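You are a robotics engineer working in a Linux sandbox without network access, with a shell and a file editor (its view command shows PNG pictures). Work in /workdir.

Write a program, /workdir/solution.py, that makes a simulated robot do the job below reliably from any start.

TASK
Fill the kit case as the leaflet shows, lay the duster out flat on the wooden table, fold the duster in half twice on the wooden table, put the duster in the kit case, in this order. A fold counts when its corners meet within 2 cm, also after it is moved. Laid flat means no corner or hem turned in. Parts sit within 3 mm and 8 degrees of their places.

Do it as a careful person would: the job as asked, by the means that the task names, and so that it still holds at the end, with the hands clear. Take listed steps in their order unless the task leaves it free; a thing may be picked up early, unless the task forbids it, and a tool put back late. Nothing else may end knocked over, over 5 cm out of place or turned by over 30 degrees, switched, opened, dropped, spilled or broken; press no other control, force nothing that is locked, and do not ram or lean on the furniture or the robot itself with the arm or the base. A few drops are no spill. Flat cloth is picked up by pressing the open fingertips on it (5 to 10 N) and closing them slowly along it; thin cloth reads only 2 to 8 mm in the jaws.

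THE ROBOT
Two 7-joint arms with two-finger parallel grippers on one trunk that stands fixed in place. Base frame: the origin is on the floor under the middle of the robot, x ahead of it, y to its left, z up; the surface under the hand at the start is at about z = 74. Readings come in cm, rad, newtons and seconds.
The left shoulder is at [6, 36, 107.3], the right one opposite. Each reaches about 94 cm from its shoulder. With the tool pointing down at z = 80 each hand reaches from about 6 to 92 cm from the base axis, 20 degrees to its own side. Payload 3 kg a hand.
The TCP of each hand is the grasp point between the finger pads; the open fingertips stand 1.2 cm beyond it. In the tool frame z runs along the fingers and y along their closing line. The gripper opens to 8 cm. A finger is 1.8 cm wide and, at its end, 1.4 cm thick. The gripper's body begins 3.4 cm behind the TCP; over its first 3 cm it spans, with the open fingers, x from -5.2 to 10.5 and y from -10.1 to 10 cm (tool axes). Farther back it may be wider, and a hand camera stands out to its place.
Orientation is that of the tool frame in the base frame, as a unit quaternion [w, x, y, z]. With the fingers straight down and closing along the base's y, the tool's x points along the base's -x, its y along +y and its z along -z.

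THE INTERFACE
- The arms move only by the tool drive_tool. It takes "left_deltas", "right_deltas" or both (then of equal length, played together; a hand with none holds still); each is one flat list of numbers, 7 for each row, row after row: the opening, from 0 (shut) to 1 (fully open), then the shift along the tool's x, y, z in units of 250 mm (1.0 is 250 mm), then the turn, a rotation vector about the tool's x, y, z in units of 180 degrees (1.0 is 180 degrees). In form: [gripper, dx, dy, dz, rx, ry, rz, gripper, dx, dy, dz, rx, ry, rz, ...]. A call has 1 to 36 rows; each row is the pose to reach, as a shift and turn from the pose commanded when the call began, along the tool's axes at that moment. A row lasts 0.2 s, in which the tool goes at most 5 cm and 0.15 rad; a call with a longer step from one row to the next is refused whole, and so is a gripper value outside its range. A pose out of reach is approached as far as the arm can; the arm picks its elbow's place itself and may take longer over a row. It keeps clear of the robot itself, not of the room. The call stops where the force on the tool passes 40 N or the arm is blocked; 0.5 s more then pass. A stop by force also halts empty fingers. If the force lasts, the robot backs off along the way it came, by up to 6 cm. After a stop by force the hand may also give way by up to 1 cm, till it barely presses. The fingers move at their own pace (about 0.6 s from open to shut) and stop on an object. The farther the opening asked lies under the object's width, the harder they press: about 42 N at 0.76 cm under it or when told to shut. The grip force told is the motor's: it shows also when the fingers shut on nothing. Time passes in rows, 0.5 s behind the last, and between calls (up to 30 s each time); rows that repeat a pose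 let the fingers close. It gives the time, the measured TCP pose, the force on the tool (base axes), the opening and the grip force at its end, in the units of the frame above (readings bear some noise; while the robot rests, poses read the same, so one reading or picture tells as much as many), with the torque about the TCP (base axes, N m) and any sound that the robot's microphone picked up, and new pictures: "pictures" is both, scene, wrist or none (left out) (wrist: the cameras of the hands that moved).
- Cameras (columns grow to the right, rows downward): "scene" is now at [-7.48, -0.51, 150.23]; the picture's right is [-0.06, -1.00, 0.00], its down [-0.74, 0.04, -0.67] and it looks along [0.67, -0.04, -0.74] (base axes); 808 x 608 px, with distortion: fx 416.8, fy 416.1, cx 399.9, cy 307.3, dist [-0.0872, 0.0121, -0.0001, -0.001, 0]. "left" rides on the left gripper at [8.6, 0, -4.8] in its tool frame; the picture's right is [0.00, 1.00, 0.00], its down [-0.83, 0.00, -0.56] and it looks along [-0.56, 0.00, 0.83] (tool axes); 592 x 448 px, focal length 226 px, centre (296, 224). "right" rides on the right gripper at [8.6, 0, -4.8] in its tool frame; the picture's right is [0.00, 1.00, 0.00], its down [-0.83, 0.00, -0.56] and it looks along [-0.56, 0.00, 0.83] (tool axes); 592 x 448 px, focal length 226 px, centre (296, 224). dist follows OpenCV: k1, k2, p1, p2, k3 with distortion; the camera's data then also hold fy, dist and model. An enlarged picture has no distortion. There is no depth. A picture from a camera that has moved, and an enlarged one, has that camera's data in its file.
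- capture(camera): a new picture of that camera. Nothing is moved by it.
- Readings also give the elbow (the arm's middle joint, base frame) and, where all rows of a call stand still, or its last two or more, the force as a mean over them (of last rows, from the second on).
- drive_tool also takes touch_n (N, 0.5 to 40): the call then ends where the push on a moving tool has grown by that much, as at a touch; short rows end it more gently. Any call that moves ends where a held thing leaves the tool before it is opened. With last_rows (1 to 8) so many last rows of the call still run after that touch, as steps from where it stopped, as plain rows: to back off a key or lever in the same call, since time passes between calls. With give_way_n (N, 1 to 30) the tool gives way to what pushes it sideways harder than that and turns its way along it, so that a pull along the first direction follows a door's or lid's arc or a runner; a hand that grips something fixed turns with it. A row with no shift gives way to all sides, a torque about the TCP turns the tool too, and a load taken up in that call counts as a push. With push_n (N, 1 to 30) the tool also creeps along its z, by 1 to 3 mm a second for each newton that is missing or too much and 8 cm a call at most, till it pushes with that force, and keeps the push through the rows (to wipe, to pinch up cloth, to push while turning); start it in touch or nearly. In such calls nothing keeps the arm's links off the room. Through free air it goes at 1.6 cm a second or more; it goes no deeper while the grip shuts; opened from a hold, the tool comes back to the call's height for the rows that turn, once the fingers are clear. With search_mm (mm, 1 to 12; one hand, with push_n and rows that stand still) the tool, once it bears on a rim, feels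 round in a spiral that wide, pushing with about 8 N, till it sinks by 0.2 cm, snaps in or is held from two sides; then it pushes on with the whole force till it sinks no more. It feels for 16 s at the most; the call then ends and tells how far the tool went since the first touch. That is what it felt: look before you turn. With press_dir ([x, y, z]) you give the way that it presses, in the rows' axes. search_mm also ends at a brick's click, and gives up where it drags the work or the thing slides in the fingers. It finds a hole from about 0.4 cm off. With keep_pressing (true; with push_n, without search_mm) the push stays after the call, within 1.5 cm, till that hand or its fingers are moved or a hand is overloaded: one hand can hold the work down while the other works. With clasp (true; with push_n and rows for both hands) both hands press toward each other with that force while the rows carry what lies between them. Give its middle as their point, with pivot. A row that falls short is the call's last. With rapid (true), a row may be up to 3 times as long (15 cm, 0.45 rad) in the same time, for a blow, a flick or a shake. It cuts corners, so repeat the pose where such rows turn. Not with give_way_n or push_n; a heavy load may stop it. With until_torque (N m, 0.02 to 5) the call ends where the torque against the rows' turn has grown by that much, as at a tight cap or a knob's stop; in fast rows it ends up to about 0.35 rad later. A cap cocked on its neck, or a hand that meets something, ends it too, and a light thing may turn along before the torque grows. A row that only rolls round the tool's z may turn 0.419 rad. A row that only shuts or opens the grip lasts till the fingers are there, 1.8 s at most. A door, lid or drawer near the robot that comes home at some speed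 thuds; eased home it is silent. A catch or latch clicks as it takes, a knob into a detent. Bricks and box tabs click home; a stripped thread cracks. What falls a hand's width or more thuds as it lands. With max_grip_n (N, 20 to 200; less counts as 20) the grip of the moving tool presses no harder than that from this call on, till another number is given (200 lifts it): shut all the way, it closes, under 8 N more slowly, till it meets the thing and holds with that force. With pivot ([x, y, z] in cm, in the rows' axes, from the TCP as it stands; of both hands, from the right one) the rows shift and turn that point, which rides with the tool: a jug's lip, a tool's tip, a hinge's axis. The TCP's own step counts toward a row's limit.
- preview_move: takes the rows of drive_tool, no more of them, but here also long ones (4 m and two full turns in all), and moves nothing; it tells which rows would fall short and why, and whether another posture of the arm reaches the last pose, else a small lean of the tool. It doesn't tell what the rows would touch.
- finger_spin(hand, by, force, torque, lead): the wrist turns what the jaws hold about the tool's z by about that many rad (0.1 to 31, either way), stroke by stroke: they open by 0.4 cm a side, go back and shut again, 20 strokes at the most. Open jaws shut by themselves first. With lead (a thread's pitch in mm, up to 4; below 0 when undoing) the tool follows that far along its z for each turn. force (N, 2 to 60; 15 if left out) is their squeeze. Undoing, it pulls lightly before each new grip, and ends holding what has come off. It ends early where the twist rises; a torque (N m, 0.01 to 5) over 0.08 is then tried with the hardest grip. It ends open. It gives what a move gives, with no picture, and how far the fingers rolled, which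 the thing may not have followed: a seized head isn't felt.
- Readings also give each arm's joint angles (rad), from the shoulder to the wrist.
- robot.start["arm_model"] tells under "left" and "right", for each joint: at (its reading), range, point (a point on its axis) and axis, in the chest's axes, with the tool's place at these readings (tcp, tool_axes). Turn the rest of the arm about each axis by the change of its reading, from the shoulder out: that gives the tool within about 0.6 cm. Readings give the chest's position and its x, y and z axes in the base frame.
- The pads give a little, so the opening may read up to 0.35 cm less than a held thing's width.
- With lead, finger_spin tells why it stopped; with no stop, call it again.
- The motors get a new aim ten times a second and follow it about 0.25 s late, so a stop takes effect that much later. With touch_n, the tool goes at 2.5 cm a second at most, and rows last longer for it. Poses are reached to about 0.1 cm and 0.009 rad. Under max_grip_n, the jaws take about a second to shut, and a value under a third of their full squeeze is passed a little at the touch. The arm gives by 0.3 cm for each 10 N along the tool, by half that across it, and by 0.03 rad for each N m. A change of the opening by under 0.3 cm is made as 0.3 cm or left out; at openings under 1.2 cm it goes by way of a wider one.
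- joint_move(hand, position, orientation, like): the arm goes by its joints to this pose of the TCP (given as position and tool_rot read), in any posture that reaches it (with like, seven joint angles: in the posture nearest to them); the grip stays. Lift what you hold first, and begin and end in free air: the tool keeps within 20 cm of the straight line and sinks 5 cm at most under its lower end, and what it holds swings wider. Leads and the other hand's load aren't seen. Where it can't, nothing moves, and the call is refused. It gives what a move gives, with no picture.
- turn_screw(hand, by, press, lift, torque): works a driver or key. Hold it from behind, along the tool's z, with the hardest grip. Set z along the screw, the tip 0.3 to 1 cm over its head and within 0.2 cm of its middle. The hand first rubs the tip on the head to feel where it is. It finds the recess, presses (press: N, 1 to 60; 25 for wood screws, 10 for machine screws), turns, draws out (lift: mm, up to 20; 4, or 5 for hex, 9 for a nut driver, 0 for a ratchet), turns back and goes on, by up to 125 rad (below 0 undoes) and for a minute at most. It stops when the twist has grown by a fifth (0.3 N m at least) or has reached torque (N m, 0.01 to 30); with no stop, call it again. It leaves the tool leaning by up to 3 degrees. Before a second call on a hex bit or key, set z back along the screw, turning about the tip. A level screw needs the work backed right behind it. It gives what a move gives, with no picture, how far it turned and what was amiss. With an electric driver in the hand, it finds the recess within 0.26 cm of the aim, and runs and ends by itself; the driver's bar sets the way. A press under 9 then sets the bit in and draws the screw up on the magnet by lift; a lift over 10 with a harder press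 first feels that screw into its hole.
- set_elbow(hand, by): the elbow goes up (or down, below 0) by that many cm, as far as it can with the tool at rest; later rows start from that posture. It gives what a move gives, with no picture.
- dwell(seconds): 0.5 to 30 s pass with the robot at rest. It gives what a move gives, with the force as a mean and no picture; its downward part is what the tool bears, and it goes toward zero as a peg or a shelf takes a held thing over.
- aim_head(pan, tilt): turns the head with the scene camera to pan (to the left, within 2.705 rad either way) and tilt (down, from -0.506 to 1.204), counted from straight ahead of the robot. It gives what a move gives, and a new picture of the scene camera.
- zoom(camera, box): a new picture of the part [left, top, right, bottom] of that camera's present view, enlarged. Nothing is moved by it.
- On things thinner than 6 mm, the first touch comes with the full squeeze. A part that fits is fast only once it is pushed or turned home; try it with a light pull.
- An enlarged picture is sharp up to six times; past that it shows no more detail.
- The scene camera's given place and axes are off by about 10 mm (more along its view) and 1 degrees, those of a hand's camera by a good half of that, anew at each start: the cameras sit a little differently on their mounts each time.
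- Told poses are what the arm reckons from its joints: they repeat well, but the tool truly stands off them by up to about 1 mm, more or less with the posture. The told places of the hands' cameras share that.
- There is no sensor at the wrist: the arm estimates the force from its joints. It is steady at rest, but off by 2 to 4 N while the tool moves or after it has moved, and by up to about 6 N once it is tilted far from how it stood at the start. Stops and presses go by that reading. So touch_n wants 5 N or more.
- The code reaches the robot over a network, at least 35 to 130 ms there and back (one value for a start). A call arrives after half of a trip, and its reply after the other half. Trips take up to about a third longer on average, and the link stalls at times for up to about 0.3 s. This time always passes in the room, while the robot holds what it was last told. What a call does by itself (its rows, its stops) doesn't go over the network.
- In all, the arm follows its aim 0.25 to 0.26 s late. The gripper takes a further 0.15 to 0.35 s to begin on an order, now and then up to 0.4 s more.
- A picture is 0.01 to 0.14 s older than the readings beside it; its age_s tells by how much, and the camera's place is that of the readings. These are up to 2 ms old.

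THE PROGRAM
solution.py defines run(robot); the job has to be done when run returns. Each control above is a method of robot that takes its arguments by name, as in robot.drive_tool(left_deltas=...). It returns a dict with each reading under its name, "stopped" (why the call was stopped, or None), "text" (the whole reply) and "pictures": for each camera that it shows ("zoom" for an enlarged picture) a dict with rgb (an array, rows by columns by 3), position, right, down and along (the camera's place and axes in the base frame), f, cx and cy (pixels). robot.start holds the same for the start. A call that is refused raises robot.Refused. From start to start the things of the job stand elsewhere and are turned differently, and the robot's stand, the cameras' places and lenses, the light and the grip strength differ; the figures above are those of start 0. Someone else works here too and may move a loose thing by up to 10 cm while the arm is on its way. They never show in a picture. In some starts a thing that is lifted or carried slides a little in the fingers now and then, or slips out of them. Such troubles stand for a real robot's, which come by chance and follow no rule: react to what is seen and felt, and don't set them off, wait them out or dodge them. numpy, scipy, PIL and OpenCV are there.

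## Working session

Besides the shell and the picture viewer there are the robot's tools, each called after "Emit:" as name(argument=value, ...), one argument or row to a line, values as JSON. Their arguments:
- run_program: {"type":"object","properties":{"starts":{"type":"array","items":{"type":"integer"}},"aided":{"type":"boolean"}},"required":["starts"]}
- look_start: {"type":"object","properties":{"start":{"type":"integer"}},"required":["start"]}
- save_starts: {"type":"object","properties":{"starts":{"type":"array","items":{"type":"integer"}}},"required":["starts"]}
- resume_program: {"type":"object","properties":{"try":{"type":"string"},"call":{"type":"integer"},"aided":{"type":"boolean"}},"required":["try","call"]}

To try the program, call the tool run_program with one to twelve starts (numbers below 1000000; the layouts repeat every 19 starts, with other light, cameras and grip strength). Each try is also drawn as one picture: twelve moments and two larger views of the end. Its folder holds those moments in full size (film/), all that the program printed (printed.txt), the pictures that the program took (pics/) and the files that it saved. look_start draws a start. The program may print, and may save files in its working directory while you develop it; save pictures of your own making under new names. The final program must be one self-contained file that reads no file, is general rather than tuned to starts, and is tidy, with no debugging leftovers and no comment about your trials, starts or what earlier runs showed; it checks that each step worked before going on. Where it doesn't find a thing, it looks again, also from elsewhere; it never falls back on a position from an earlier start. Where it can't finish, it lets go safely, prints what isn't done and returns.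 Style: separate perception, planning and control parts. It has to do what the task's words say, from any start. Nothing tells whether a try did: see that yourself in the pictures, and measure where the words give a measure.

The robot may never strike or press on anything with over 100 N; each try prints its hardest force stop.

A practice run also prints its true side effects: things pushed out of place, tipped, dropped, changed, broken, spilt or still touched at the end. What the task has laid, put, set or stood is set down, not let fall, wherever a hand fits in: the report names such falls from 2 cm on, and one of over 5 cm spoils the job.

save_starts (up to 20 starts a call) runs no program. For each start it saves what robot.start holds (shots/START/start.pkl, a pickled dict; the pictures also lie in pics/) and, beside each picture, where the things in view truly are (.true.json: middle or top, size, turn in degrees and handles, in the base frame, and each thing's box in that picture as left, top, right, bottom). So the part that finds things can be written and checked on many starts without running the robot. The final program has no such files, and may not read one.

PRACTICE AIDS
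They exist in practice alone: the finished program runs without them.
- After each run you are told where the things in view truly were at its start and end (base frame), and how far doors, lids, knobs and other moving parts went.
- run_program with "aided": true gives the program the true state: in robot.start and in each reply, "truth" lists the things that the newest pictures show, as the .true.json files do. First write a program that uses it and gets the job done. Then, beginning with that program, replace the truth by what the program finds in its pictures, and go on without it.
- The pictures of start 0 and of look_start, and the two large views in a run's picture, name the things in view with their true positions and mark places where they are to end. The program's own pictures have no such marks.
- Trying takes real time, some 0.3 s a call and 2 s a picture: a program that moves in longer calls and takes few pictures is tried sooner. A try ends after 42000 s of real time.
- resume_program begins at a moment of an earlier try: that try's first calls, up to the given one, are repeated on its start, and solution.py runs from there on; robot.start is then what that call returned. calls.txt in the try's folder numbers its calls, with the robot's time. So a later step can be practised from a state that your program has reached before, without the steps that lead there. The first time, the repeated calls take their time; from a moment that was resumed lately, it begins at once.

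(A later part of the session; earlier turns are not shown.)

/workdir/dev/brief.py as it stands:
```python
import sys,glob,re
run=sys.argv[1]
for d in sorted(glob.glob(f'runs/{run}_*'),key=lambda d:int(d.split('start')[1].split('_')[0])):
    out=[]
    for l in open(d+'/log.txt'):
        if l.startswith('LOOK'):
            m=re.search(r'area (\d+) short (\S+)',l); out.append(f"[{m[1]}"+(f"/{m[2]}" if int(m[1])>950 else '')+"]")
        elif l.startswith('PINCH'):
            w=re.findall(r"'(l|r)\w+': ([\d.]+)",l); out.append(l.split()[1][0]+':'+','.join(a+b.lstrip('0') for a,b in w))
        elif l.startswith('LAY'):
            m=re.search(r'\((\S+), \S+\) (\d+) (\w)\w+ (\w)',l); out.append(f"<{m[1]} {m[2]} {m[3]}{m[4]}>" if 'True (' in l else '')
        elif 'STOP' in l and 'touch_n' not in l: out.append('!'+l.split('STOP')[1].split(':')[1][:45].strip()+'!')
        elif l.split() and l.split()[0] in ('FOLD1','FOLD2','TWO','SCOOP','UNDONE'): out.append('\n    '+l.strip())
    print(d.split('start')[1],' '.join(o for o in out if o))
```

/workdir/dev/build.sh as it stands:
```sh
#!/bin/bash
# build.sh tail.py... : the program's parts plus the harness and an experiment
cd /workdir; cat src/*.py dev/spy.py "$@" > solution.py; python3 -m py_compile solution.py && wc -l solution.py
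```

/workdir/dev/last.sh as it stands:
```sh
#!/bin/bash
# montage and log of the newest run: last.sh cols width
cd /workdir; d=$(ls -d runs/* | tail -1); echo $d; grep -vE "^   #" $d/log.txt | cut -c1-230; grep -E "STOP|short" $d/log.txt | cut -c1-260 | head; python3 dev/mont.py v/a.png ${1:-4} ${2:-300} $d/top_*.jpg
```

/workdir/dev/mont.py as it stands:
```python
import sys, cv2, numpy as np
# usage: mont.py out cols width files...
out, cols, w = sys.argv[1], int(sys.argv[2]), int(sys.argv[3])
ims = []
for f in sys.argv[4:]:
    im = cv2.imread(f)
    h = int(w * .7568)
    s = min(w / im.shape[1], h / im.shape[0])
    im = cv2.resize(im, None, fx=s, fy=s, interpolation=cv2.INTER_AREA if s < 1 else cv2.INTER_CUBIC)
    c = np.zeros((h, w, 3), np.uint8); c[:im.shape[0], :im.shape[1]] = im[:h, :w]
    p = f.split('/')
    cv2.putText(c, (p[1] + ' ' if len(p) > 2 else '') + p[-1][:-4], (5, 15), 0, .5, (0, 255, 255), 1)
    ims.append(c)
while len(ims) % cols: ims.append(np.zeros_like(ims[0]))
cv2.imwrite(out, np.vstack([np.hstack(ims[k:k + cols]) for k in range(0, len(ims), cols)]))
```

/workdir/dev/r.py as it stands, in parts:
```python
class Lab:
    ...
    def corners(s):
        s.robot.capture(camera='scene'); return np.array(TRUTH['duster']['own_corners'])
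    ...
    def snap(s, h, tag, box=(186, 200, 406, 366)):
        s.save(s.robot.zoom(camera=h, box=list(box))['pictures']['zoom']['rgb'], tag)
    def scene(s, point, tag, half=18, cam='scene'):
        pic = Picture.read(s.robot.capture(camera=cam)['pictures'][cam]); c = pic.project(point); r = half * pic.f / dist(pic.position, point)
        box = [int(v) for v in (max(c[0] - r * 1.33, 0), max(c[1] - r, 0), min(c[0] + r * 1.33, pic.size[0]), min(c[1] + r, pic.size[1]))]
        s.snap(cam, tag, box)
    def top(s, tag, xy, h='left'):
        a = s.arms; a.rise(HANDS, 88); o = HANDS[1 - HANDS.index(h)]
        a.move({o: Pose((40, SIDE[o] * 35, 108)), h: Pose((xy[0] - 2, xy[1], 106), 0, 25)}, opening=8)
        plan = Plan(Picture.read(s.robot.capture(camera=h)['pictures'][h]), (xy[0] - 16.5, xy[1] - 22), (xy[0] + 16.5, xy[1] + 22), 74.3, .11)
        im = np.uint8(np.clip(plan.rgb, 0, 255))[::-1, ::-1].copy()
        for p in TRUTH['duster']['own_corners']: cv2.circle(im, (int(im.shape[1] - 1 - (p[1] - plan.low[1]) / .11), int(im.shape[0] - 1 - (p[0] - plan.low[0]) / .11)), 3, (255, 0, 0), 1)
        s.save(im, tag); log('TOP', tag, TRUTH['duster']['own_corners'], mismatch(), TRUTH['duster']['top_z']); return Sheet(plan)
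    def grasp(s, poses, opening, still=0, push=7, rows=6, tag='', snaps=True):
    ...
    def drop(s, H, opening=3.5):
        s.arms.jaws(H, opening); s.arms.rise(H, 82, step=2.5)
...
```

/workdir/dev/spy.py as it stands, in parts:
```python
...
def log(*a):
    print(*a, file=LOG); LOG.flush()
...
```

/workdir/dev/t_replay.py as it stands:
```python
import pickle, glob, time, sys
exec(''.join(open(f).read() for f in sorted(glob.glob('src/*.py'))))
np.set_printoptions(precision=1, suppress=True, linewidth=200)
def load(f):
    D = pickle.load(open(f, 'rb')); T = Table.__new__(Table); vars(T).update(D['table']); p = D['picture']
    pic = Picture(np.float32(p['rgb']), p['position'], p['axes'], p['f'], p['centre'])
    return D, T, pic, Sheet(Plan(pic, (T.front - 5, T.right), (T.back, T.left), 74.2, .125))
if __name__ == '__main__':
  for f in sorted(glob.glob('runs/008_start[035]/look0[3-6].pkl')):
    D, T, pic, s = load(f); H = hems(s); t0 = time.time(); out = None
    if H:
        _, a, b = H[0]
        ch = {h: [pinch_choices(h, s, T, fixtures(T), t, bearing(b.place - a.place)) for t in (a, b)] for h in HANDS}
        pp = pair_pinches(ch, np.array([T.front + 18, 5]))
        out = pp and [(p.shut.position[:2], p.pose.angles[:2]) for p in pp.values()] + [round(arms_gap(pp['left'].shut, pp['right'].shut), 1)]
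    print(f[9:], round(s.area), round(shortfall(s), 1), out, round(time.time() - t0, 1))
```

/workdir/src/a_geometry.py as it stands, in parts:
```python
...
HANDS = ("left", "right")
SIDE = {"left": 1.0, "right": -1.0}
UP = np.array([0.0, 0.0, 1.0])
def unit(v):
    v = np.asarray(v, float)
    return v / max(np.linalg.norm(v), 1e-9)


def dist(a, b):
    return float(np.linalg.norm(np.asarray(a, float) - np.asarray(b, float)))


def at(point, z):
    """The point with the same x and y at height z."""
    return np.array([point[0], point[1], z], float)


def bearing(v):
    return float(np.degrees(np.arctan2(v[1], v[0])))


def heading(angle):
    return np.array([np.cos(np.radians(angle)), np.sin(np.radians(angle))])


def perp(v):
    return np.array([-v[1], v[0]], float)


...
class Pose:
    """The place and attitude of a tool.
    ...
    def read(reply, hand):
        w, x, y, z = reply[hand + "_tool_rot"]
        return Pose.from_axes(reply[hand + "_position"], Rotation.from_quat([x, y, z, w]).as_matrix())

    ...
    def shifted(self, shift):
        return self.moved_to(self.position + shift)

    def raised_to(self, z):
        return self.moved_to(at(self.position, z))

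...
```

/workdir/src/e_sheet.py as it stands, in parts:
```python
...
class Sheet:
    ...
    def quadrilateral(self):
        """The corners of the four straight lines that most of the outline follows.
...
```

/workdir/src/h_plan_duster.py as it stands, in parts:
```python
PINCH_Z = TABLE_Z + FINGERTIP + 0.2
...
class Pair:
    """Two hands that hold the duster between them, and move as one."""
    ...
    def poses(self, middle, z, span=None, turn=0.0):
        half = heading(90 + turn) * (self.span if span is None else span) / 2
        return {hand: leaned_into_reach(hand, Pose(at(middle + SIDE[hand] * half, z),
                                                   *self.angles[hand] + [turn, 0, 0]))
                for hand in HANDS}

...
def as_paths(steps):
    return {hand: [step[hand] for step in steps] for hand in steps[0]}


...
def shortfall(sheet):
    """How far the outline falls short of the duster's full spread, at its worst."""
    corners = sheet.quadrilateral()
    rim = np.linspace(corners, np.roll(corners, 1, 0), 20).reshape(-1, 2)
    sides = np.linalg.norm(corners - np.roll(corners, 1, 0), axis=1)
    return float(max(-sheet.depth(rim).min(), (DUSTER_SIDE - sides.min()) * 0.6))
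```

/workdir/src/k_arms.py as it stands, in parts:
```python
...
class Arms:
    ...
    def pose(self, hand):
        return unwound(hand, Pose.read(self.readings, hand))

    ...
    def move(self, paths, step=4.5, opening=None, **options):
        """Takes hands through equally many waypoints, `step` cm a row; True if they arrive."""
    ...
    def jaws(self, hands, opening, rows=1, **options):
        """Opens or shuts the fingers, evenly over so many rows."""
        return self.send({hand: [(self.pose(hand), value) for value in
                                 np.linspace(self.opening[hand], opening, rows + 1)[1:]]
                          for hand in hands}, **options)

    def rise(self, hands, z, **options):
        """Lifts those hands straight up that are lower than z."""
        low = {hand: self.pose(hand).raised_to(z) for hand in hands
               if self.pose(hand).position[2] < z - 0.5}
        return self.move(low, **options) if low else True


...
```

View /workdir/v/a.png

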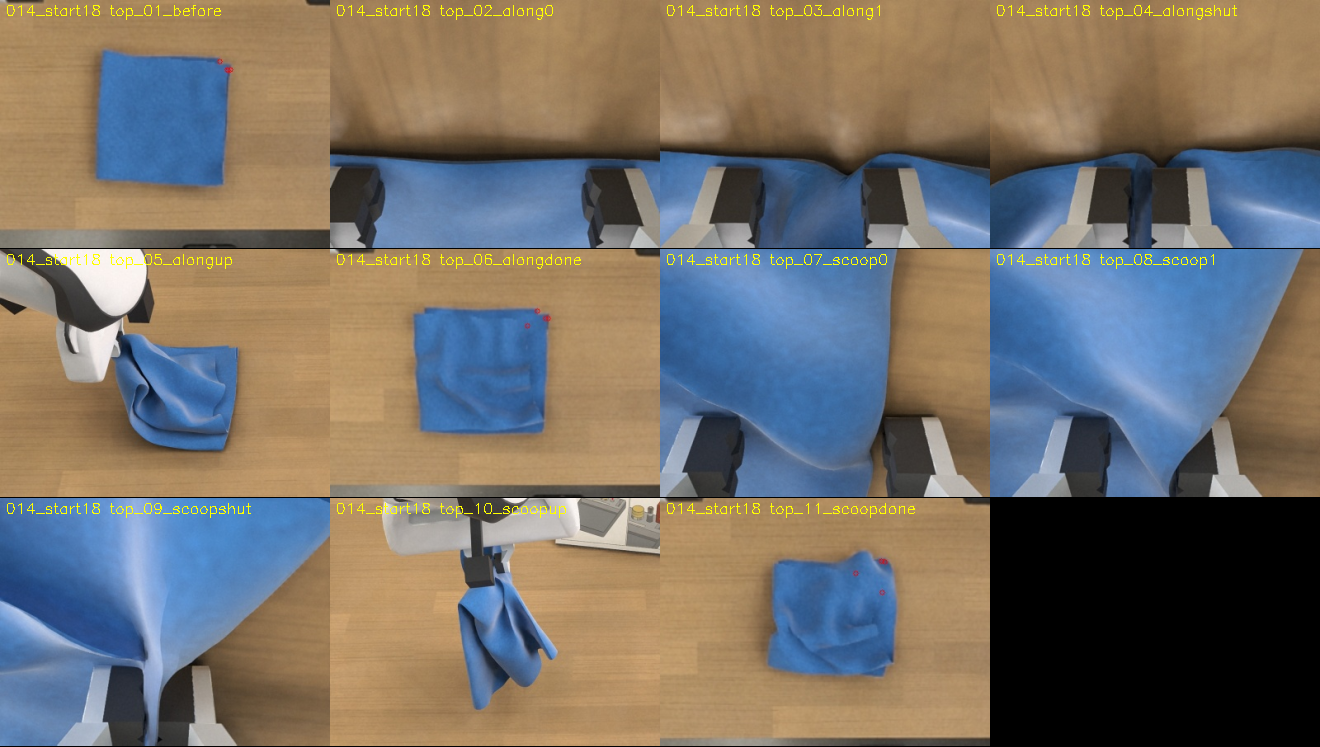

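```bash
cd /workdir
cat > dev/r4.py <<'E'
def experiment(L, a):
    a.move({'left': Pose((36, 44, 110))})
    corner, out = np.array([63.0, 9.6]), heading(-47)
    p = Pose(at(corner - out * 3.0, PINCH_Z - .1), bearing(out) + 180); L.grasp({'right': p}, 8, 0, 7, tag='stack')
    T = np.array([55.7, -29.0]); d = heading(-135)
    a.move({'right': p.shifted(at(-out * 3, 10))}, step=1.5); L.scene(np.array([55, 17, 80.]), 'half', 16)
    a.move({'right': p.shifted(at(-out * 15, 23))}, step=1.5); L.scene(a.pose('right').position - UP * 10, 'hang', 16)
    def P(s, z): return Pose(at(T + d * s, z), 45)
    a.move({'right': [Pose((58, -5, 103), 90), P(-11, 101)]}, step=2); L.scene(at(T, 84), 'over', 18); log('HANG', L.corners().tolist())
    a.move({'right': [P(-11, 97.5), P(-10, 95), P(-7, 93), P(0, 86)]}, step=1.2); L.scene(at(T, 78), 'mid', 16)
    a.move({'right': [P(9.3, 76.3)]}, step=1.2); L.scene(at(T, 78), 'down', 16)
    L.drop(['right'], 5); L.top('tray', T, 'right')
E
dev/build.sh dev/r.py dev/r4.py
```

```text
1293 solution.py
```

Emit:
resume_program(
  try="011_start18",
  call=171,
  aided=true,
)

```text
start 18: the program ran to its end; ended at 444 s after 32 calls; force stops 0; side effects: none; picture: runs/015_start18/film.png
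truly, at the start (base frame, cm): contact fluid bottle middle [49.8, -52.6, 78.3], turned 2.0 degrees; swab tube middle [55.3, -47.7, 78.3], turned -1.0 degrees; polish tin middle [65.5, -45.5, 76.8], turned -148.0 degrees; dust brush middle [71.5, -51.6, 77.8], turned -113.0 degrees; cleaning cartridge middle [43.4, -51.3, 77.3], turned 74.0 degrees; duster middle [71.9, 35.1, 76.4], its own corners [[70.0, 30.2, 74.4], [61.2, 33.1, 74.1], [71.1, 33.9, 79.6], [83.7, 32.9, 74.1]], 21% lying open; wooden table top [75.0, -1.5, 74.0], turned 90.0 degrees; kit case top [55.7, -29.0, 74.4], turned 90.0 degrees; kit case middle [60.0, -29.0, 76.0], turned -90.0 degrees
truly, at the end (base frame, cm): contact fluid bottle middle [49.8, -52.6, 78.3], turned 2.0 degrees; swab tube middle [55.3, -47.7, 78.3], turned -1.0 degrees; polish tin middle [65.5, -45.5, 76.8], turned -148.0 degrees; dust brush middle [71.5, -51.6, 77.8], turned -113.0 degrees; cleaning cartridge middle [43.4, -51.3, 77.3], turned 74.0 degrees; duster middle [54.1, -29.5, 75.6], its own corners [[47.1, -37.7, 75.3], [47.4, -37.5, 76.2], [48.0, -37.7, 74.5], [47.5, -37.7, 75.0]], 24% lying open; wooden table top [75.0, -1.5, 74.0], turned 90.0 degrees; kit case top [55.7, -29.0, 74.4], turned 90.0 degrees; kit case middle [60.0, -29.0, 76.0], turned -90.0 degrees
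```

```bash
cd /workdir; dev/last.sh 3 400
```

```text
runs/015_start18
GRASP stack [np.float64(75.51)] [0.68]
HANG [[62.2, -23.1, 101.3], [62.3, -22.2, 102.5], [62.0, -23.1, 99.4], [63.0, -23.3, 100.6]]
TOP tray [[47.1, -37.7, 75.3], [47.4, -37.5, 76.2], [48.0, -37.7, 74.5], [47.5, -37.7, 75.0]] [0.4 0.9 0.4 0.6 0.2 0.5] 78.2
```

View /workdir/v/a.png

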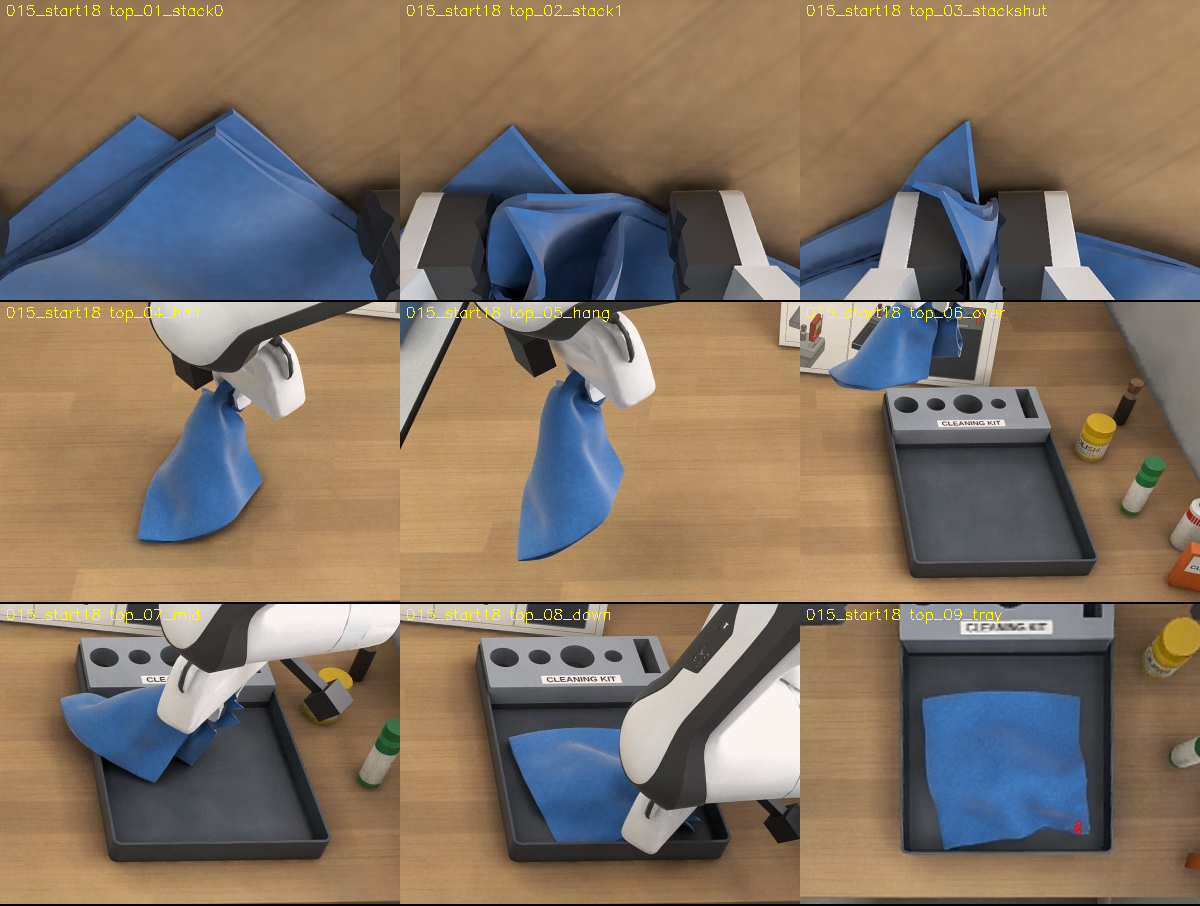

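```bash
cd /workdir
cat > dev/r5.py <<'E'
def experiment(L, a):
    C = L.corners()[:, :2]; Q = C  # 0 near right, 1 far right, 2 far left, 3 near left
    mids = {'right': (C[0] + C[1]) / 2, 'left': (C[2] + C[3]) / 2}; u = unit(mids['left'] - mids['right']); v = -perp(u)
    L.grasp({h: Pose(at(mids[h] - SIDE[h] * u * 1.3 + v * .7, PINCH_Z), bearing(v) - SIDE[h] * 90) for h in HANDS}, 5.5, 0, 7, tag='f1', snaps=False)
    pair = Pair({h: a.pose(h) for h in HANDS}); tz = PINCH_Z + 14.3; tau = -40; d = -heading(tau); c = np.array([40 + 18.5, 10.])
    steps = [pair.poses(pair.middle, tz - 3, turn=pair.turn), pair.poses(pair.middle, tz + 1.5, turn=pair.turn)] + [pair.poses(c + d * s, z, turn=tau) for s, z in ((-11, tz + 1.5), (-10.5, tz), (-7.5, tz - 2), (7, PINCH_Z + .3))]
    log(a.move(as_paths(steps), step=1.8))
    a.jaws(HANDS, 3.0); a.move({h: a.pose(h).shifted(at(d * 4.5, .2)) for h in HANDS}, step=1); a.rise(HANDS, 82)
    s = L.top('fold1', c); log(s.quadrilateral())
    L.scene(at(c - d * 8, 74.3), 'edge', 6, 'left')
    rep = L.robot.preview_move(left_deltas=[1, 0, 0, .1, 0, 0, 0, 1, -.5, -1.5, .1, 0, 0, 0, 1, -3.5, -1.5, .1, 0, 0, 0], right_deltas=[1, 0, 0, 0, 0, 0, 0, 1, -.8, .8, 0, 0, 0, 0, 1, -.8, .8, 0, 0, 0, 0]); log(rep)
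    rep = L.robot.preview_move(left_deltas=[1, 0, 0, .1, 0, 0, 0]); log(rep)
E
dev/build.sh dev/r.py dev/r5.py
```

```text
1293 solution.py
```

Emit:
resume_program(
  try="011_start6",
  call=108,
  aided=true,
)

```text
start 6: the program ran to its end; ended at 270 s after 19 calls; force stops 0; side effects: none; picture: runs/016_start6/film.png
truly, at the start (base frame, cm): contact fluid bottle middle [81.4, -53.9, 78.3], turned -150.0 degrees; swab tube middle [53.0, -52.8, 78.3], turned 63.0 degrees; polish tin middle [65.0, -51.5, 76.8], turned -90.0 degrees; dust brush middle [59.9, -44.9, 77.8], turned -106.0 degrees; cleaning cartridge middle [81.2, -42.0, 77.3], turned 61.0 degrees; duster middle [69.0, 32.7, 76.3], its own corners [[65.5, 28.8, 74.4], [56.9, 30.0, 74.6], [72.0, 30.8, 79.5], [80.8, 29.2, 74.1]], 22% lying open; wooden table top [75.0, -1.5, 74.0], turned 90.0 degrees; kit case top [55.7, -29.0, 74.4], turned 90.0 degrees; kit case middle [60.0, -29.0, 76.0], turned -90.0 degrees; leaflet middle [92.5, -11.2, 87.3], turned -92.0 degrees
truly, at the end (base frame, cm): contact fluid bottle middle [81.4, -53.9, 78.3], turned -150.0 degrees; swab tube middle [53.0, -52.8, 78.3], turned 63.0 degrees; polish tin middle [65.0, -51.5, 76.8], turned -90.0 degrees; dust brush middle [59.9, -44.9, 77.8], turned -106.0 degrees; cleaning cartridge middle [81.2, -42.0, 77.3], turned 61.0 degrees; duster middle [57.8, 10.6, 74.3], its own corners [[51.5, -5.6, 74.1], [51.5, -6.4, 74.5], [74.1, 18.0, 74.5], [74.9, 18.3, 74.8]], 50% lying open; wooden table top [75.0, -1.5, 74.0], turned 90.0 degrees; kit case top [55.7, -29.0, 74.4], turned 90.0 degrees; kit case middle [60.0, -29.0, 76.0], turned -90.0 degrees
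```

```bash
cd /workdir; dev/last.sh 2 400; grep -A3 "text" runs/016*/log.txt | cut -c1-1500; tail -5 runs/016*/calls.txt | cut -c1-200
```

```text
runs/016_start6
GRASP f1 [np.float64(75.41), np.float64(75.41)] [0.26, 0.26]
True
TOP fold1 [[51.5, -5.6, 74.1], [51.5, -6.4, 74.5], [74.1, 18.0, 74.5], [74.9, 18.3, 74.8]] [ 0.8 32.7 33.4 33.3 34.   0.9] 75.9
[[52.12 -7.48]
 [75.41 17.41]
 [62.29 28.24]
 [41.13  2.81]]
{'stopped': None, 'text': 'left hand would fall short: row 2, 3 (row 2: the arm is stretched; short by 19.3 cm and 0.0 rad; no clear posture reaches the last pose from here)\nright hand would fall short: row 2 (row 2: the arm woul
{'stopped': None, 'text': 'every row is in reach', 'every row is in reach': '', 'truth': [{'name': 'contact fluid bottle', 'centre': [81.4, -53.9, 78.3], 'size': [3.1, 3.1, 8.6], 'yaw': -150.0, 'tilt': 0, 'foot_top_z': [74.0, 82.6
{'stopped': None, 'text': 'left hand would fall short: row 2, 3 (row 2: the arm is stretched; short by 19.3 cm and 0.0 rad; no clear posture reaches the last pose from here)\nright hand would fall short: row 2 (row 2: the arm would meet the other arm; short by
{'stopped': None, 'text': 'left hand would fall short: row 2, 3 (row 2: the arm is stretched; short by 19.3 cm and 0.0 rad; no clear posture reaches the last pose from here)\nright hand would fall short: row 2 (row 2: the arm would meet the other arm; short by 6.6 cm and 0.0 rad; another posture of the arm reaches the last pose)', 'left hand would fall short': 'row 2, 3 (row 2: the arm is stretched; short by 19.3 cm and 0.0 rad; no clear posture reaches the last pose from here)', 'right hand would fall short': 'row 2 (row 2: the arm would meet the other arm; short by 6.6 cm and 0.0 rad; another posture of the arm reaches the last pose)', 'truth': [{'name':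 'contact fluid bottle', 'centre': [81.4, -53.9, 78.3], 'size': [3.1, 3.1, 8.6], 'yaw': -150.0, 'tilt': 0, 'foot_top_z': [74.0, 82.6]}, {'name': 'swab tube', 'centre': [53.0, -52.8, 78.3], 'size': [2.4, 2.4, 8.6], 'yaw': 63.0, 'tilt': 0, 'foot_top_z': [74.0, 82.6]}, {'name': 'polish tin', 'centre': [65.0, -51.5, 76.8], 'size': [3.7, 3.7, 5.6], 'yaw': -90.0, 'tilt': 0, 'foot_top_z': [74.0, 79.6]}, {'name': 'dust brush', 'centre': [59.9, -44.9, 77.8], 'size': [1.9, 1.9, 7.6], 'yaw': -106.0, 'tilt': 0, 'foot_top_z': [74.0, 81.6]}, {'name': 'cleaning cartridge', 'centre': [81.2, -42.0, 77.3], 'size': [5.8, 1.7, 6.6], 'yaw': 61.0, 'tilt': 0, 'foot_top_z': [74.0, 80.6]}, {'name': 'duster', 'centre': [57.8, 10.6, 74.3], 'corners': [[40.6, 3.8, 75.2], [52.8, -6.6, 74.4], [74.9, 18.3, 74.8], [62.0, 28.8, 74.3]], 'top_z': 75.9, 'own_c
{'stopped': None, 'text': 'every row is in reach', 'every row is in reach': '', 'truth': [{'name': 'contact fluid bottle', 'centre': [81.4, -53.9, 78.3], 'size': [3.1, 3.1, 8.6], 'yaw': -150.0, 'tilt': 0, 'foot_top_z': [74.0, 82.6]}, {'name': 'swab tube', 'centre': [53.0, -52.8, 78.3], 'size': [2.4, 2.4, 8.6], 'yaw': 63.0, 'tilt': 0, 'foot_top_z': [74.0, 82.6]}, {'name': 'polish tin', 'centre': [65.0, -51.5, 76.8], 'size': [3.7, 3.7, 5.6], 'yaw': -90.0, 'tilt': 0, 'foot_top_z': [74.0, 79.6]}, {'name': 'dust brush', 'centre': [59.9, -44.9, 77.8], 'size': [1.9, 1.9, 7.6], 'yaw': -106.0, 'tilt': 0, 'foot_top_z': [74.0, 81.6]}, {'name': 'cleaning cartridge', 'centre': [81.2, -42.0, 77.3], 'size': [5.8, 1.7, 6.6], 'yaw': 61.0, 'tilt': 0, 'foot_top_z': [74.0, 80.6]}, {'name': 'duster', 'centre': [57.8, 10.6, 74.3], 'corners': [[40.6, 3.8, 75.2], [52.8, -6.6, 74.4], [74.9, 18.3, 74.8], [62.0, 28.8, 74.3]], 'top_z': 75.9, 'own_corners': [[51.5, -5.6, 74.1],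 [51.5, -6.4, 74.5], [74.1, 18.0, 74.5], [74.9, 18.3, 74.8]], 'lies_open': 0.5}, {'name': 'wooden table', 'top': [75.0, -1.5, 74.0], 'size': [112.0, 68.0], 'yaw': 90.0}, {'name': 'kit case', 'top': [55.7, -29.0, 74.4], 'size': [20.6, 20.4], 'yaw': 90.0}, {'name': 'kit case', 'centre': [60.0, -29.0, 76.0], 'size': [21.6, 30.0, 4.0], 'yaw': -90.0, 'tilt': 0, 'foot_top_z': [74.0, 78.0]}], 'pictures': {}}
123 269.6 s capture
124 269.7 s capture
125 269.8 s zoom
126 269.9 s preview_move
127 269.9 s preview_move
```

View /workdir/v/a.png

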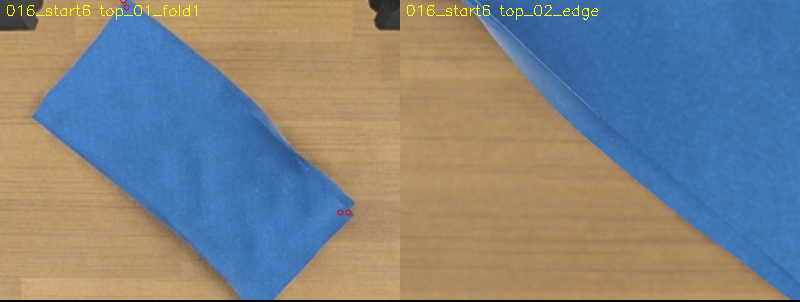

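```bash
cd /workdir
cat > dev/r6.py <<'E'
def experiment(L, a):
    Q = np.array([[52.12, -7.48], [75.41, 17.41], [62.29, 28.24], [41.13, 2.81]])
    crease, hem = (Q[2] + Q[3]) / 2, (Q[0] + Q[1]) / 2; v = unit(hem - crease)
    A = Pose(at(crease + v * .8, PINCH_Z), bearing(v), -10); B = Pose(at(hem - v * .1, PINCH_Z + .1), bearing(-v), -15)
    a.move({'left': A.raised_to(90)}); a.move({'right': B.raised_to(90)})
    L.grasp({'left': A, 'right': B}, 7, 0, 7, tag='f2')
    pair = Pair({h: a.pose(h) for h in HANDS}); tz = PINCH_Z + 13.6; log(pair.turn, pair.span)
    log(a.move(pair.poses(pair.middle, 82, turn=pair.turn), step=1.5)); L.snap('right', 'up', (96, 100, 496, 400))
    log(a.move(pair.poses(pair.middle, tz + 2, turn=pair.turn), step=1.5)); L.snap('right', 'hang', (96, 100, 496, 400)); log('HANG', L.corners().tolist())
    c = np.array([40 + 17, 8.]); tau = 0; d = heading(tau)
    steps = [pair.poses(c + d * s, z, turn=tau) for s, z in ((-11, tz + 2), (-10.5, tz), (-7.5, tz - 2), (7, PINCH_Z + .6))]
    log(a.move(as_paths(steps[:1]), step=1.8)); L.scene(at(c - d * 11, 82), 'turned', 16)
    log(a.move(as_paths(steps[1:]), step=1.8))
    a.jaws(HANDS, 3.0); a.move({h: a.pose(h).shifted(at(d * 4.5, .2)) for h in HANDS}, step=1); a.rise(HANDS, 82)
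    L.top('fold2', c)
E
dev/build.sh dev/r.py dev/r6.py
```

```text
1296 solution.py
```

Emit:
resume_program(
  try="016_start6",
  call=127,
  aided=true,
)

```text
start 6: the program ran to its end; ended at 316 s after 27 calls; force stops 0; side effects: none; picture: runs/017_start6/film.png
truly, at the start (base frame, cm): contact fluid bottle middle [81.4, -53.9, 78.3], turned -150.0 degrees; swab tube middle [53.0, -52.8, 78.3], turned 63.0 degrees; polish tin middle [65.0, -51.5, 76.8], turned -90.0 degrees; dust brush middle [59.9, -44.9, 77.8], turned -106.0 degrees; cleaning cartridge middle [81.2, -42.0, 77.3], turned 61.0 degrees; duster middle [69.0, 32.7, 76.3], its own corners [[65.5, 28.8, 74.4], [56.9, 30.0, 74.6], [72.0, 30.8, 79.5], [80.8, 29.2, 74.1]], 22% lying open; wooden table top [75.0, -1.5, 74.0], turned 90.0 degrees; kit case top [55.7, -29.0, 74.4], turned 90.0 degrees; kit case middle [60.0, -29.0, 76.0], turned -90.0 degrees; leaflet middle [92.5, -11.2, 87.3], turned -92.0 degrees
truly, at the end (base frame, cm): contact fluid bottle middle [81.4, -53.9, 78.3], turned -150.0 degrees; swab tube middle [53.0, -52.8, 78.3], turned 63.0 degrees; polish tin middle [65.0, -51.5, 76.8], turned -90.0 degrees; dust brush middle [59.9, -44.9, 77.8], turned -106.0 degrees; cleaning cartridge middle [81.2, -42.0, 77.3], turned 61.0 degrees; duster middle [59.2, 8.8, 74.6], its own corners [[50.9, 1.2, 74.4], [51.4, 2.8, 75.1], [52.1, 0.7, 74.1], [51.4, 2.6, 74.1]], 27% lying open; wooden table top [75.0, -1.5, 74.0], turned 90.0 degrees; kit case top [55.7, -29.0, 74.4], turned 90.0 degrees; kit case middle [60.0, -29.0, 76.0], turned -90.0 degrees
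```

```bash
cd /workdir; dev/last.sh 4 330
```

```text
runs/017_start6
GRASP f2 [np.float64(75.54), np.float64(75.53)] [0.38, 0.32]
48.1502275497713 15.183313208914583
True
True
HANG [[64.4, 5.9, 76.6], [62.0, 5.3, 76.9], [64.7, 5.8, 76.4], [64.6, 7.7, 74.1]]
True
True
TOP fold2 [[50.9, 1.2, 74.4], [51.4, 2.8, 75.1], [52.1, 0.7, 74.1], [51.4, 2.6, 74.1]] [1.7 1.3 1.5 2.2 0.2 2. ] 77.5
```

View /workdir/v/a.png

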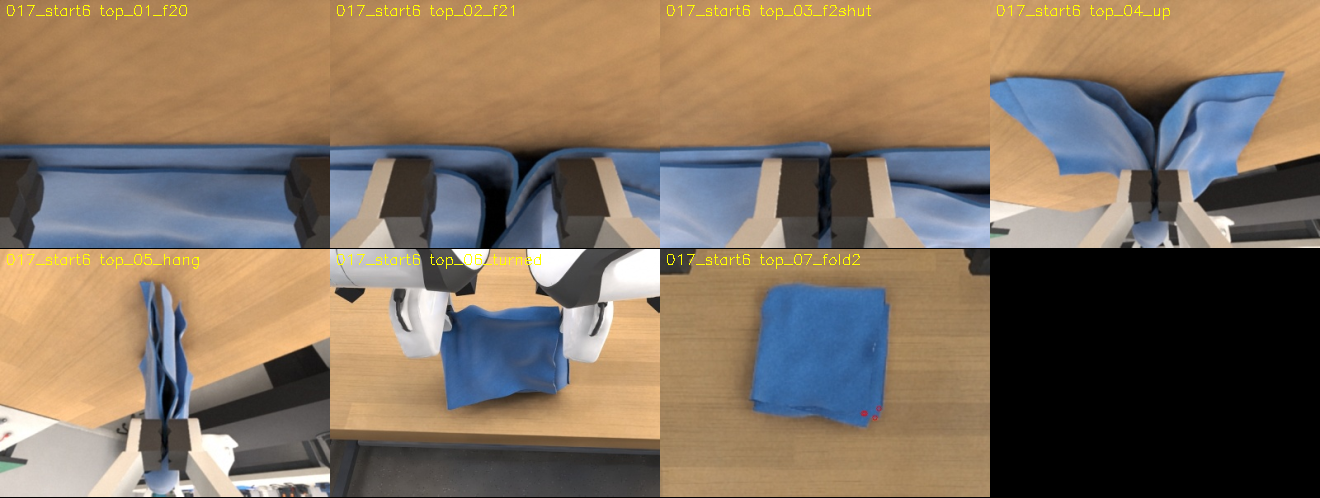

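```bash
cd /workdir
cat > dev/t_fold1.py <<'E'
exec(open('dev/t_replay.py').read().split("if __name__")[0])
np.set_printoptions(precision=2)
for d in sorted(glob.glob('runs/01[01]_*')):
    fs = sorted(glob.glob(d + '/look*.pkl')); prev = None
    for f in fs:
        D = pickle.load(open(f, 'rb'))
        if D['tag'] == 'fold1':
            _, T, pic, s = load(prev); C0 = np.array(pickle.load(open(prev, 'rb'))['truth']['own_corners']); C = np.array(D['truth']['own_corners']); Q = s.quadrilateral()
            idx = [int(np.linalg.norm(C0[:, :2] - q, axis=1).argmin()) for q in Q]
            fr, fl, nl, nr = idx
            print(d[5:], 'short %.1f' % shortfall(s), 'centre err', ((Q[0] + Q[3] - C0[fr, :2] - C0[nr, :2]) / 2)[0].round(2), ((Q[1] + Q[2] - C0[fl, :2] - C0[nl, :2]) / 2)[0].round(2), 'B-T right', (C[nr] - C[fr])[:2], 'left', (C[nl] - C[fl])[:2], 'sides', [round(dist(C0[a], C0[b]), 1) for a, b in ((fr, nr), (fl, nl), (fr, fl), (nr, nl))])
            break
        prev = f
E
python3 dev/t_fold1.py
```

```text
010_start1 short 1.2 centre err 0.21 0.37 B-T right [3.4 4.8] left [0.2 2.7] sides [32.5, 31.8, 32.7, 30.0]
010_start11 short 0.6 centre err -0.15 -0.37 B-T right [-0.4 -0.4] left [-0.2  0.3] sides [33.1, 33.5, 32.5, 33.4]
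010_start15 short 1.5 centre err -0.87 -0.22 B-T right [-2.   1.7] left [-0.6 -0.1] sides [31.5, 32.3, 32.9, 30.9]
010_start16 short 2.0 centre err 0.37 0.06 B-T right [ 0.8 -1.5] left [-0.4  0. ] sides [29.6, 33.0, 30.6, 32.0]
010_start17 short 0.4 centre err 0.11 0.05 B-T right [-0.1  0.5] left [-0.5  0. ] sides [33.2, 33.3, 33.7, 32.7]
010_start18 short 1.3 centre err 0.69 0.11 B-T right [ 0.3 -1.2] left [0.  0.5] sides [31.1, 33.2, 30.8, 32.6]
010_start2 short 3.4 centre err 0.4 -1.82 B-T right [-0.4  0.6] left [-3.7  0.7] sides [31.8, 24.6, 30.8, 31.9]
010_start3 short 0.5 centre err 0.02 0.03 B-T right [-0.6  0.3] left [-0.4 -0.1] sides [33.5, 33.4, 33.7, 32.7]
010_start9 short 1.5 centre err 0.55 -0.38 B-T right [-1.1 -0.9] left [-2.1 -2.1] sides [32.9, 32.5, 33.3, 29.4]
011_start0 short 1.4 centre err -0.07 -0.05 B-T right [-0.5  0.1] left [-0.3  0.5] sides [33.2, 32.2, 33.4, 29.9]
011_start17 short 1.0 centre err 0.2 0.15 B-T right [ 0.2 -0.4] left [-0.3 -0.4] sides [32.5, 32.7, 32.6, 32.4]
011_start18 short 0.6 centre err 0.07 -0.02 B-T right [-0.3  0.5] left [-0.3 -0.1] sides [33.3, 33.3, 33.6, 32.5]
011_start3 short 3.3 centre err -0.23 -0.86 B-T right [-0.5 -1.1] left [-1.2 -1.3] sides [32.2, 32.7, 28.5, 32.9]
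011_start6 short 0.6 centre err 0.12 -0.01 B-T right [-0.4 -0.3] left [-0.3  0.6] sides [33.5, 33.2, 32.5, 33.3]
011_start7 short 0.6 centre err 0.06 0.06 B-T right [ 0.1 -1.2] left [-0.2 -0.6] sides [33.2, 33.5, 33.0, 33.0]
```

```bash
cd /workdir; python3 - <<'E'
import json,glob,numpy as np
for i in range(19):
    T={}
    for f in glob.glob(f'shots/{i}/pics/*.true.json'):
        for t in json.load(open(f))['things']: T[t['name']+('_top' if 'top' in t else '')]=t
    tx,ty,_=T['wooden table_top']['top']; L=T.get('leaflet'); D=T.get('duster')
    s=f"{i:2d} tx {tx} ty {ty} "
    if L:
        c=np.array(L['centre'][:2]); a=np.radians(L['yaw']); u=np.array([np.cos(a),np.sin(a)]); n=np.array([-u[1],u[0]]); n*=np.sign(n[0])
        e=[c-n*9.65+k*u*21 for k in (1,-1)]
        s+='foot '+' '.join(f"({p[0]-tx+35:.1f},{p[1]-ty:.1f})" for p in e)
    if D: s+=f" duster ({D['centre'][0]-tx+35:.0f},{D['centre'][1]-ty:.0f}) abs {D['centre'][:2]}"
    print(s)
E
python3 dev/brief.py 011 | cut -c1-260 | head -60
```

```text
 0 tx 70.0 ty -6.5 foot (41.8,-29.6) (44.0,12.4) duster (28,33) abs [63.3, 26.4]
 1 tx 70.0 ty -16.5  duster (28,36) abs [62.5, 19.4]
 2 tx 65.0 ty -11.5 foot (41.2,-25.5) (36.8,16.3) duster (24,25) abs [53.9, 13.9]
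 3 tx 75.0 ty -1.5  duster (21,28) abs [61.0, 26.1]
 4 tx 65.0 ty -11.5 foot (37.9,-19.2) (37.9,22.8) duster (29,26) abs [58.6, 15.0]
 5 tx 65.0 ty -21.5  duster (30,37) abs [59.5, 15.6]
 6 tx 75.0 ty -1.5 foot (42.1,-30.4) (43.6,11.6) duster (29,34) abs [69.0, 32.7]
 7 tx 80.0 ty -6.5  duster (32,36) abs [76.7, 29.7]
 8 tx 65.0 ty -1.5 foot (44.9,-23.5) (41.3,18.4) duster (32,27) abs [61.7, 25.6]
 9 tx 75.0 ty -6.5  duster (22,34) abs [62.0, 27.8]
10 tx 70.0 ty -6.5  duster (21,37) abs [55.6, 30.5]
11 tx 70.0 ty -11.5 foot (46.7,-21.0) (40.8,20.6) duster (33,36) abs [67.7, 25.0]
12 tx 65.0 ty -11.5 foot (40.6,-22.0) (38.4,20.0) duster (24,27) abs [54.5, 15.4]
13 tx 65.0 ty -21.5 foot (43.2,-24.2) (41.7,17.8) duster (27,37) abs [56.8, 15.5]
14 tx 75.0 ty -1.5 foot (39.0,-33.5) (42.6,8.4) duster (28,32) abs [68.2, 31.0]
15 tx 60.0 ty -6.5 foot (44.7,-21.6) (37.4,19.8) duster (29,34) abs [54.4, 27.2]
16 tx 75.0 ty -1.5  duster (32,32) abs [71.9, 30.1]
17 tx 60.0 ty -16.5 foot (41.0,-26.3) (47.6,15.2) duster (23,27) abs [48.2, 10.9]
18 tx 75.0 ty -1.5  duster (32,37) abs [71.9, 35.1]
0 [211] d:l.4 [493] a:l.38,r.2 [354] <4.6 10 FF> h:l.34,r.38 [438] <5.6 10 TF> h:l.38,r.18 [900] <5.1 10 TT> !the arm was blocked (forearm on the other ar! h:l.23,r.24 [887] <5.1 10 TT> h:l.29,r.45 [868] <5.1 10 FT> h:l5.08,r5.05 [869] d:l4.99 [868] <4.6 4 TF>
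    FOLD1 [33.3 33.8  0.5  0.6 33.2 33.7] f:r.21 
    TWO 0 8.3 5.0 9 10 0.21 
    UNDONE [30.5 32.1  1.6  1.6 31.8 33.4] !the held thing left the tool; the commanded! f:r.34 
    TWO 1 8.3 6.5 15 4 0.34 
    UNDONE [31.3 32.7  0.7  1.4 31.8 33.2] f:r.0 
    TWO 2 8.3 6.5 5 10 0.0 
    UNDONE [31.3 32.6  0.7  1.3 31.8 33.1] f:r.94 
    TWO 3 8.3 6.5 9 4 0.94 [273] 
    FOLD2 8.3 6.5 wipe 1 [ 5.8 14.2 13.3 13.8  9.6 23.1] c:r.2 [278] 
    SCOOP 0 2.5 9 0 0.2 0.18 [ 5.9 15.4 19.6 12.  15.4 23.5] c:r.23 [338] 
    SCOOP 1 2.5 9 0 0.23 0.23 [ 8.4 14.7 17.1  6.8  8.8  6.3] c:r.26 [275] 
    SCOOP 2 2.5 5 6 0.26 0.26 [ 8.3 11.4 12.7  8.8  4.9 12.4]
1 [207] d:l.59 [293] a:l.44,r.48 [259] <5.1 4 FF> h:l.48,r.41 [254] d:l.33 [336] a:l.26,r.33 [464] <5.1 10 FT> h:l.0,r.26 h:l.0 h:l.18 [1079/0.7] <5.6 10 TT> h:l.26,r.26 [1039/1.1] <4.6 10 TT> h:l.22,r.3 [1079/1.1] <5.1 4 FT> h:l.3,r.26 [1018/1.9] <5.6 10 TT> 
2 [211] d:l.58 [383] a:l.71,r.2 [380] <4.6 4 FF> h:l.71,r.0 h:r.27 [411] d:l.31 [307] a:l.37,r.24 [563] <4.6 4 TF> h:l.41,r.27 !the force on the tool passed its limit at 65! [303] d:l.41 [469] a:l.34,r.2 [464] d:l.61 [401] a:l.61,r.24 [391] <4.6 4 FF> h:l.51,r
3 [216] d:l.5 [340] a:l.35,r.48 [262] <4.6 10 FF> h:l.74,r.25 [301] d:l.65 [335] a:l.48,r.32 [581] <5.1 10 FT> h:l.3,r.68 [806] <5.6 10 TF> h:l.29,r.24 [799] <4.6 10 FT> h:l.29,r.28 [901] <4.6 10 TT> h:l.23,r.36 [713] <5.6 10 TF> h:l.37,r.41 [858] <4.6 4 FT> h
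    FOLD1 [ 1.8 34.  32.9 32.6 31.5  1.2] f:r.29 
    TWO 0 4.0 6.5 5 4 0.29 
    UNDONE [ 0.5 33.5 32.2 33.3 32.   1.4] f:r.25 
    TWO 1 6.0 5.0 9 10 0.25 
    UNDONE [ 0.8 32.2 30.8 32.8 31.4  1.5] f:r.34 
    TWO 2 4.0 8.0 15 10 0.34 
    UNDONE [ 0.9 31.2 29.6 31.8 30.2  1.6] f:r.41 
    TWO 3 8.3 8.0 15 4 0.41 
    UNDONE [ 1.2 30.7 29.  31.6 29.8  1.7] f:r.34 
    TWO 4 6.0 6.5 9 4 0.34 
    UNDONE [ 1.4 31.1 29.2 32.3 30.3  2. ] f:r.34 
    TWO 5 6.0 6.5 15 4 0.34 
    UNDONE [ 2.1 31.6 29.1 33.3 30.8  2.5] f:r.36 
    TWO 6 6.0 5.0 5 4 0.36 
    UNDONE [ 2.4 29.8 27.4 31.7 29.3  2.4] f:r.31 
    TWO 7 8.3 5.0 5 10 0.31 
    UNDONE [ 3.9 29.9 27.5 33.  30.6  2.4]
4 [231] d:l.46 [373] a:l.43,r.29 [356] d:l.32 [453] a:l.35,r.32 [571] <4.6 10 FT> !the force on the tool passed its limit at 56! h:l.2,r.2 [734] <5.1 10 TT> h:l5.1,r5.1 [731] <5.6 4 TT> h:l5.57,r5.57 [731] <4.6 10 TF> h:l.29,r.38 [822] <4.6 10 FT> h:l.26,r.32 
5 [201] d:l.44 [381] a:l.3,r.36 [559] <5.6 4 TF> h:l.4,r.25 [735] d:l.29 [346] a:l.32,r.32 [411] <5.6 4 TF> h:l.25,r.36 [711] d:l1.03 [388] a:l.32,r.36 [449] <5.6 10 FF> h:l.51,r.25 [637] <5.6 10 FF> !the arm was blocked (forearm on the other ar! h:l.29,r.25 !
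6 [231] d:l.38 [358] a:l.45,r.26 [570] <5.6 4 TF> h:l.35,r.26 [1015/1.8] <5.1 10 TF> h:l.22,r.26 [896] <5.1 10 FT> h:l.0,r.29 h:l.22 [1080/0.8] <5.6 10 TT> h:l.26,r.26 [1086/0.6] f:l.29,r.29 [545] 
    FOLD1 [ 0.5 33.1 33.7 32.8 33.4  0.7] f:r.29 
    TWO 0 6.0 6.5 9 10 0.29 
    UNDONE [ 1.  32.  33.6 31.  32.6  1.6] f:r.32 
    TWO 1 4.0 8.0 9 10 0.32 
    UNDONE [ 1.3 29.5 31.1 28.2 29.8  1.6] !the held thing left the tool; the commanded! f:r.32 
    TWO 2 2.0 6.5 9 4 0.32 
    UNDONE [ 1.7 30.4 32.1 28.7 30.4  1.7] f:r.32 
    TWO 3 8.3 6.5 15 10 0.32 
    UNDONE [ 1.8 30.7 32.5 28.9 30.7  1.8] f:r.32 
    TWO 4 6.0 6.5 9 10 0.32 
    UNDONE [ 2.  30.2 32.2 28.2 30.2  2. ] f:r.29 
    TWO 5 6.0 5.0 15 4 0.29 
    UNDONE [ 2.2 30.3 32.3 28.1 30.1  2. ] f:r.29 
    TWO 6 4.0 5.0 9 4 0.29 
    UNDONE [ 2.1 30.3 32.3 28.2 30.2  2. ] f:r.29 
    TWO 7 2.0 5.0 9 10 0.29 
    UNDONE [ 2.2 28.9 31.  26.7 28.8  2.1]
7 [244] d:l.35 [369] a:l.37,r.4 [469] d:l.81 [299] a:l.48,r.37 [486] <5.1 4 TF> h:l.26,r.26 [894] <4.6 10 TT> h:l.62,r.24 [950] <5.1 10 TT> h:l.37,r.24 [1076/0.8] <4.6 4 TT> h:l.0,r.26 [1071/1.0] <4.6 10 FT> h:l.2,r.29 [1083/0.6] f:l.29,r.24 [544] 
    FOLD1 [ 0.6 34.  32.8 33.4 32.2  1.2] f:r.37 
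    TWO 0 4.0 6.5 15 10 0.37 
    UNDONE [ 0.6 32.7 31.6 32.1 31.   1.2] f:r1.1 
    TWO 1 4.0 6.5 15 10 1.1 
    UNDONE [ 0.6 32.8 31.7 32.2 31.1  1.2] f:r.46 
    TWO 2 8.3 6.5 9 10 0.46 [286] 
```

```bash
cd /workdir; python3 dev/tops.py 011 0.36 0 12 0 1 2 3 4 5 7 8 15 17; cat dev/tops.py
```

```text
(1520, 1824, 3)
import sys, glob, cv2, numpy as np
# usage: tops.py run-prefix scale first last [starts...]
run, sc, a, b = sys.argv[1], float(sys.argv[2]), int(sys.argv[3]), int(sys.argv[4])
dirs = sorted(glob.glob(f'runs/{run}_*'), key=lambda d: int(''.join(ch for ch in d.split('start')[1].split('_')[0] if ch.isdigit())))
if len(sys.argv) > 5: dirs = [d for d in dirs if d.split('start')[1] in sys.argv[5:]]
rows = []
for d in dirs:
    r = []
    for f in sorted(glob.glob(d + '/top_*.*g'))[a:b]:
        im = cv2.resize(cv2.imread(f), None, fx=sc, fy=sc, interpolation=cv2.INTER_AREA)
        cv2.putText(im, d.split('start')[1] + ' ' + f.split('top_')[1][:-4], (3, 12), 0, .42, (255, 255, 255), 1)
        r.append(im)
    if r:
        H = max(i.shape[0] for i in r)
        rows.append(np.hstack([np.pad(i, ((0, H - i.shape[0]), (0, 2), (0, 0))) for i in r]))
W = max(r.shape[1] for r in rows)
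out = np.vstack([np.pad(r, ((0, 2), (0, W - r.shape[1]), (0, 0))) for r in rows])
cv2.imwrite('v/a.png', out); print(out.shape)
```

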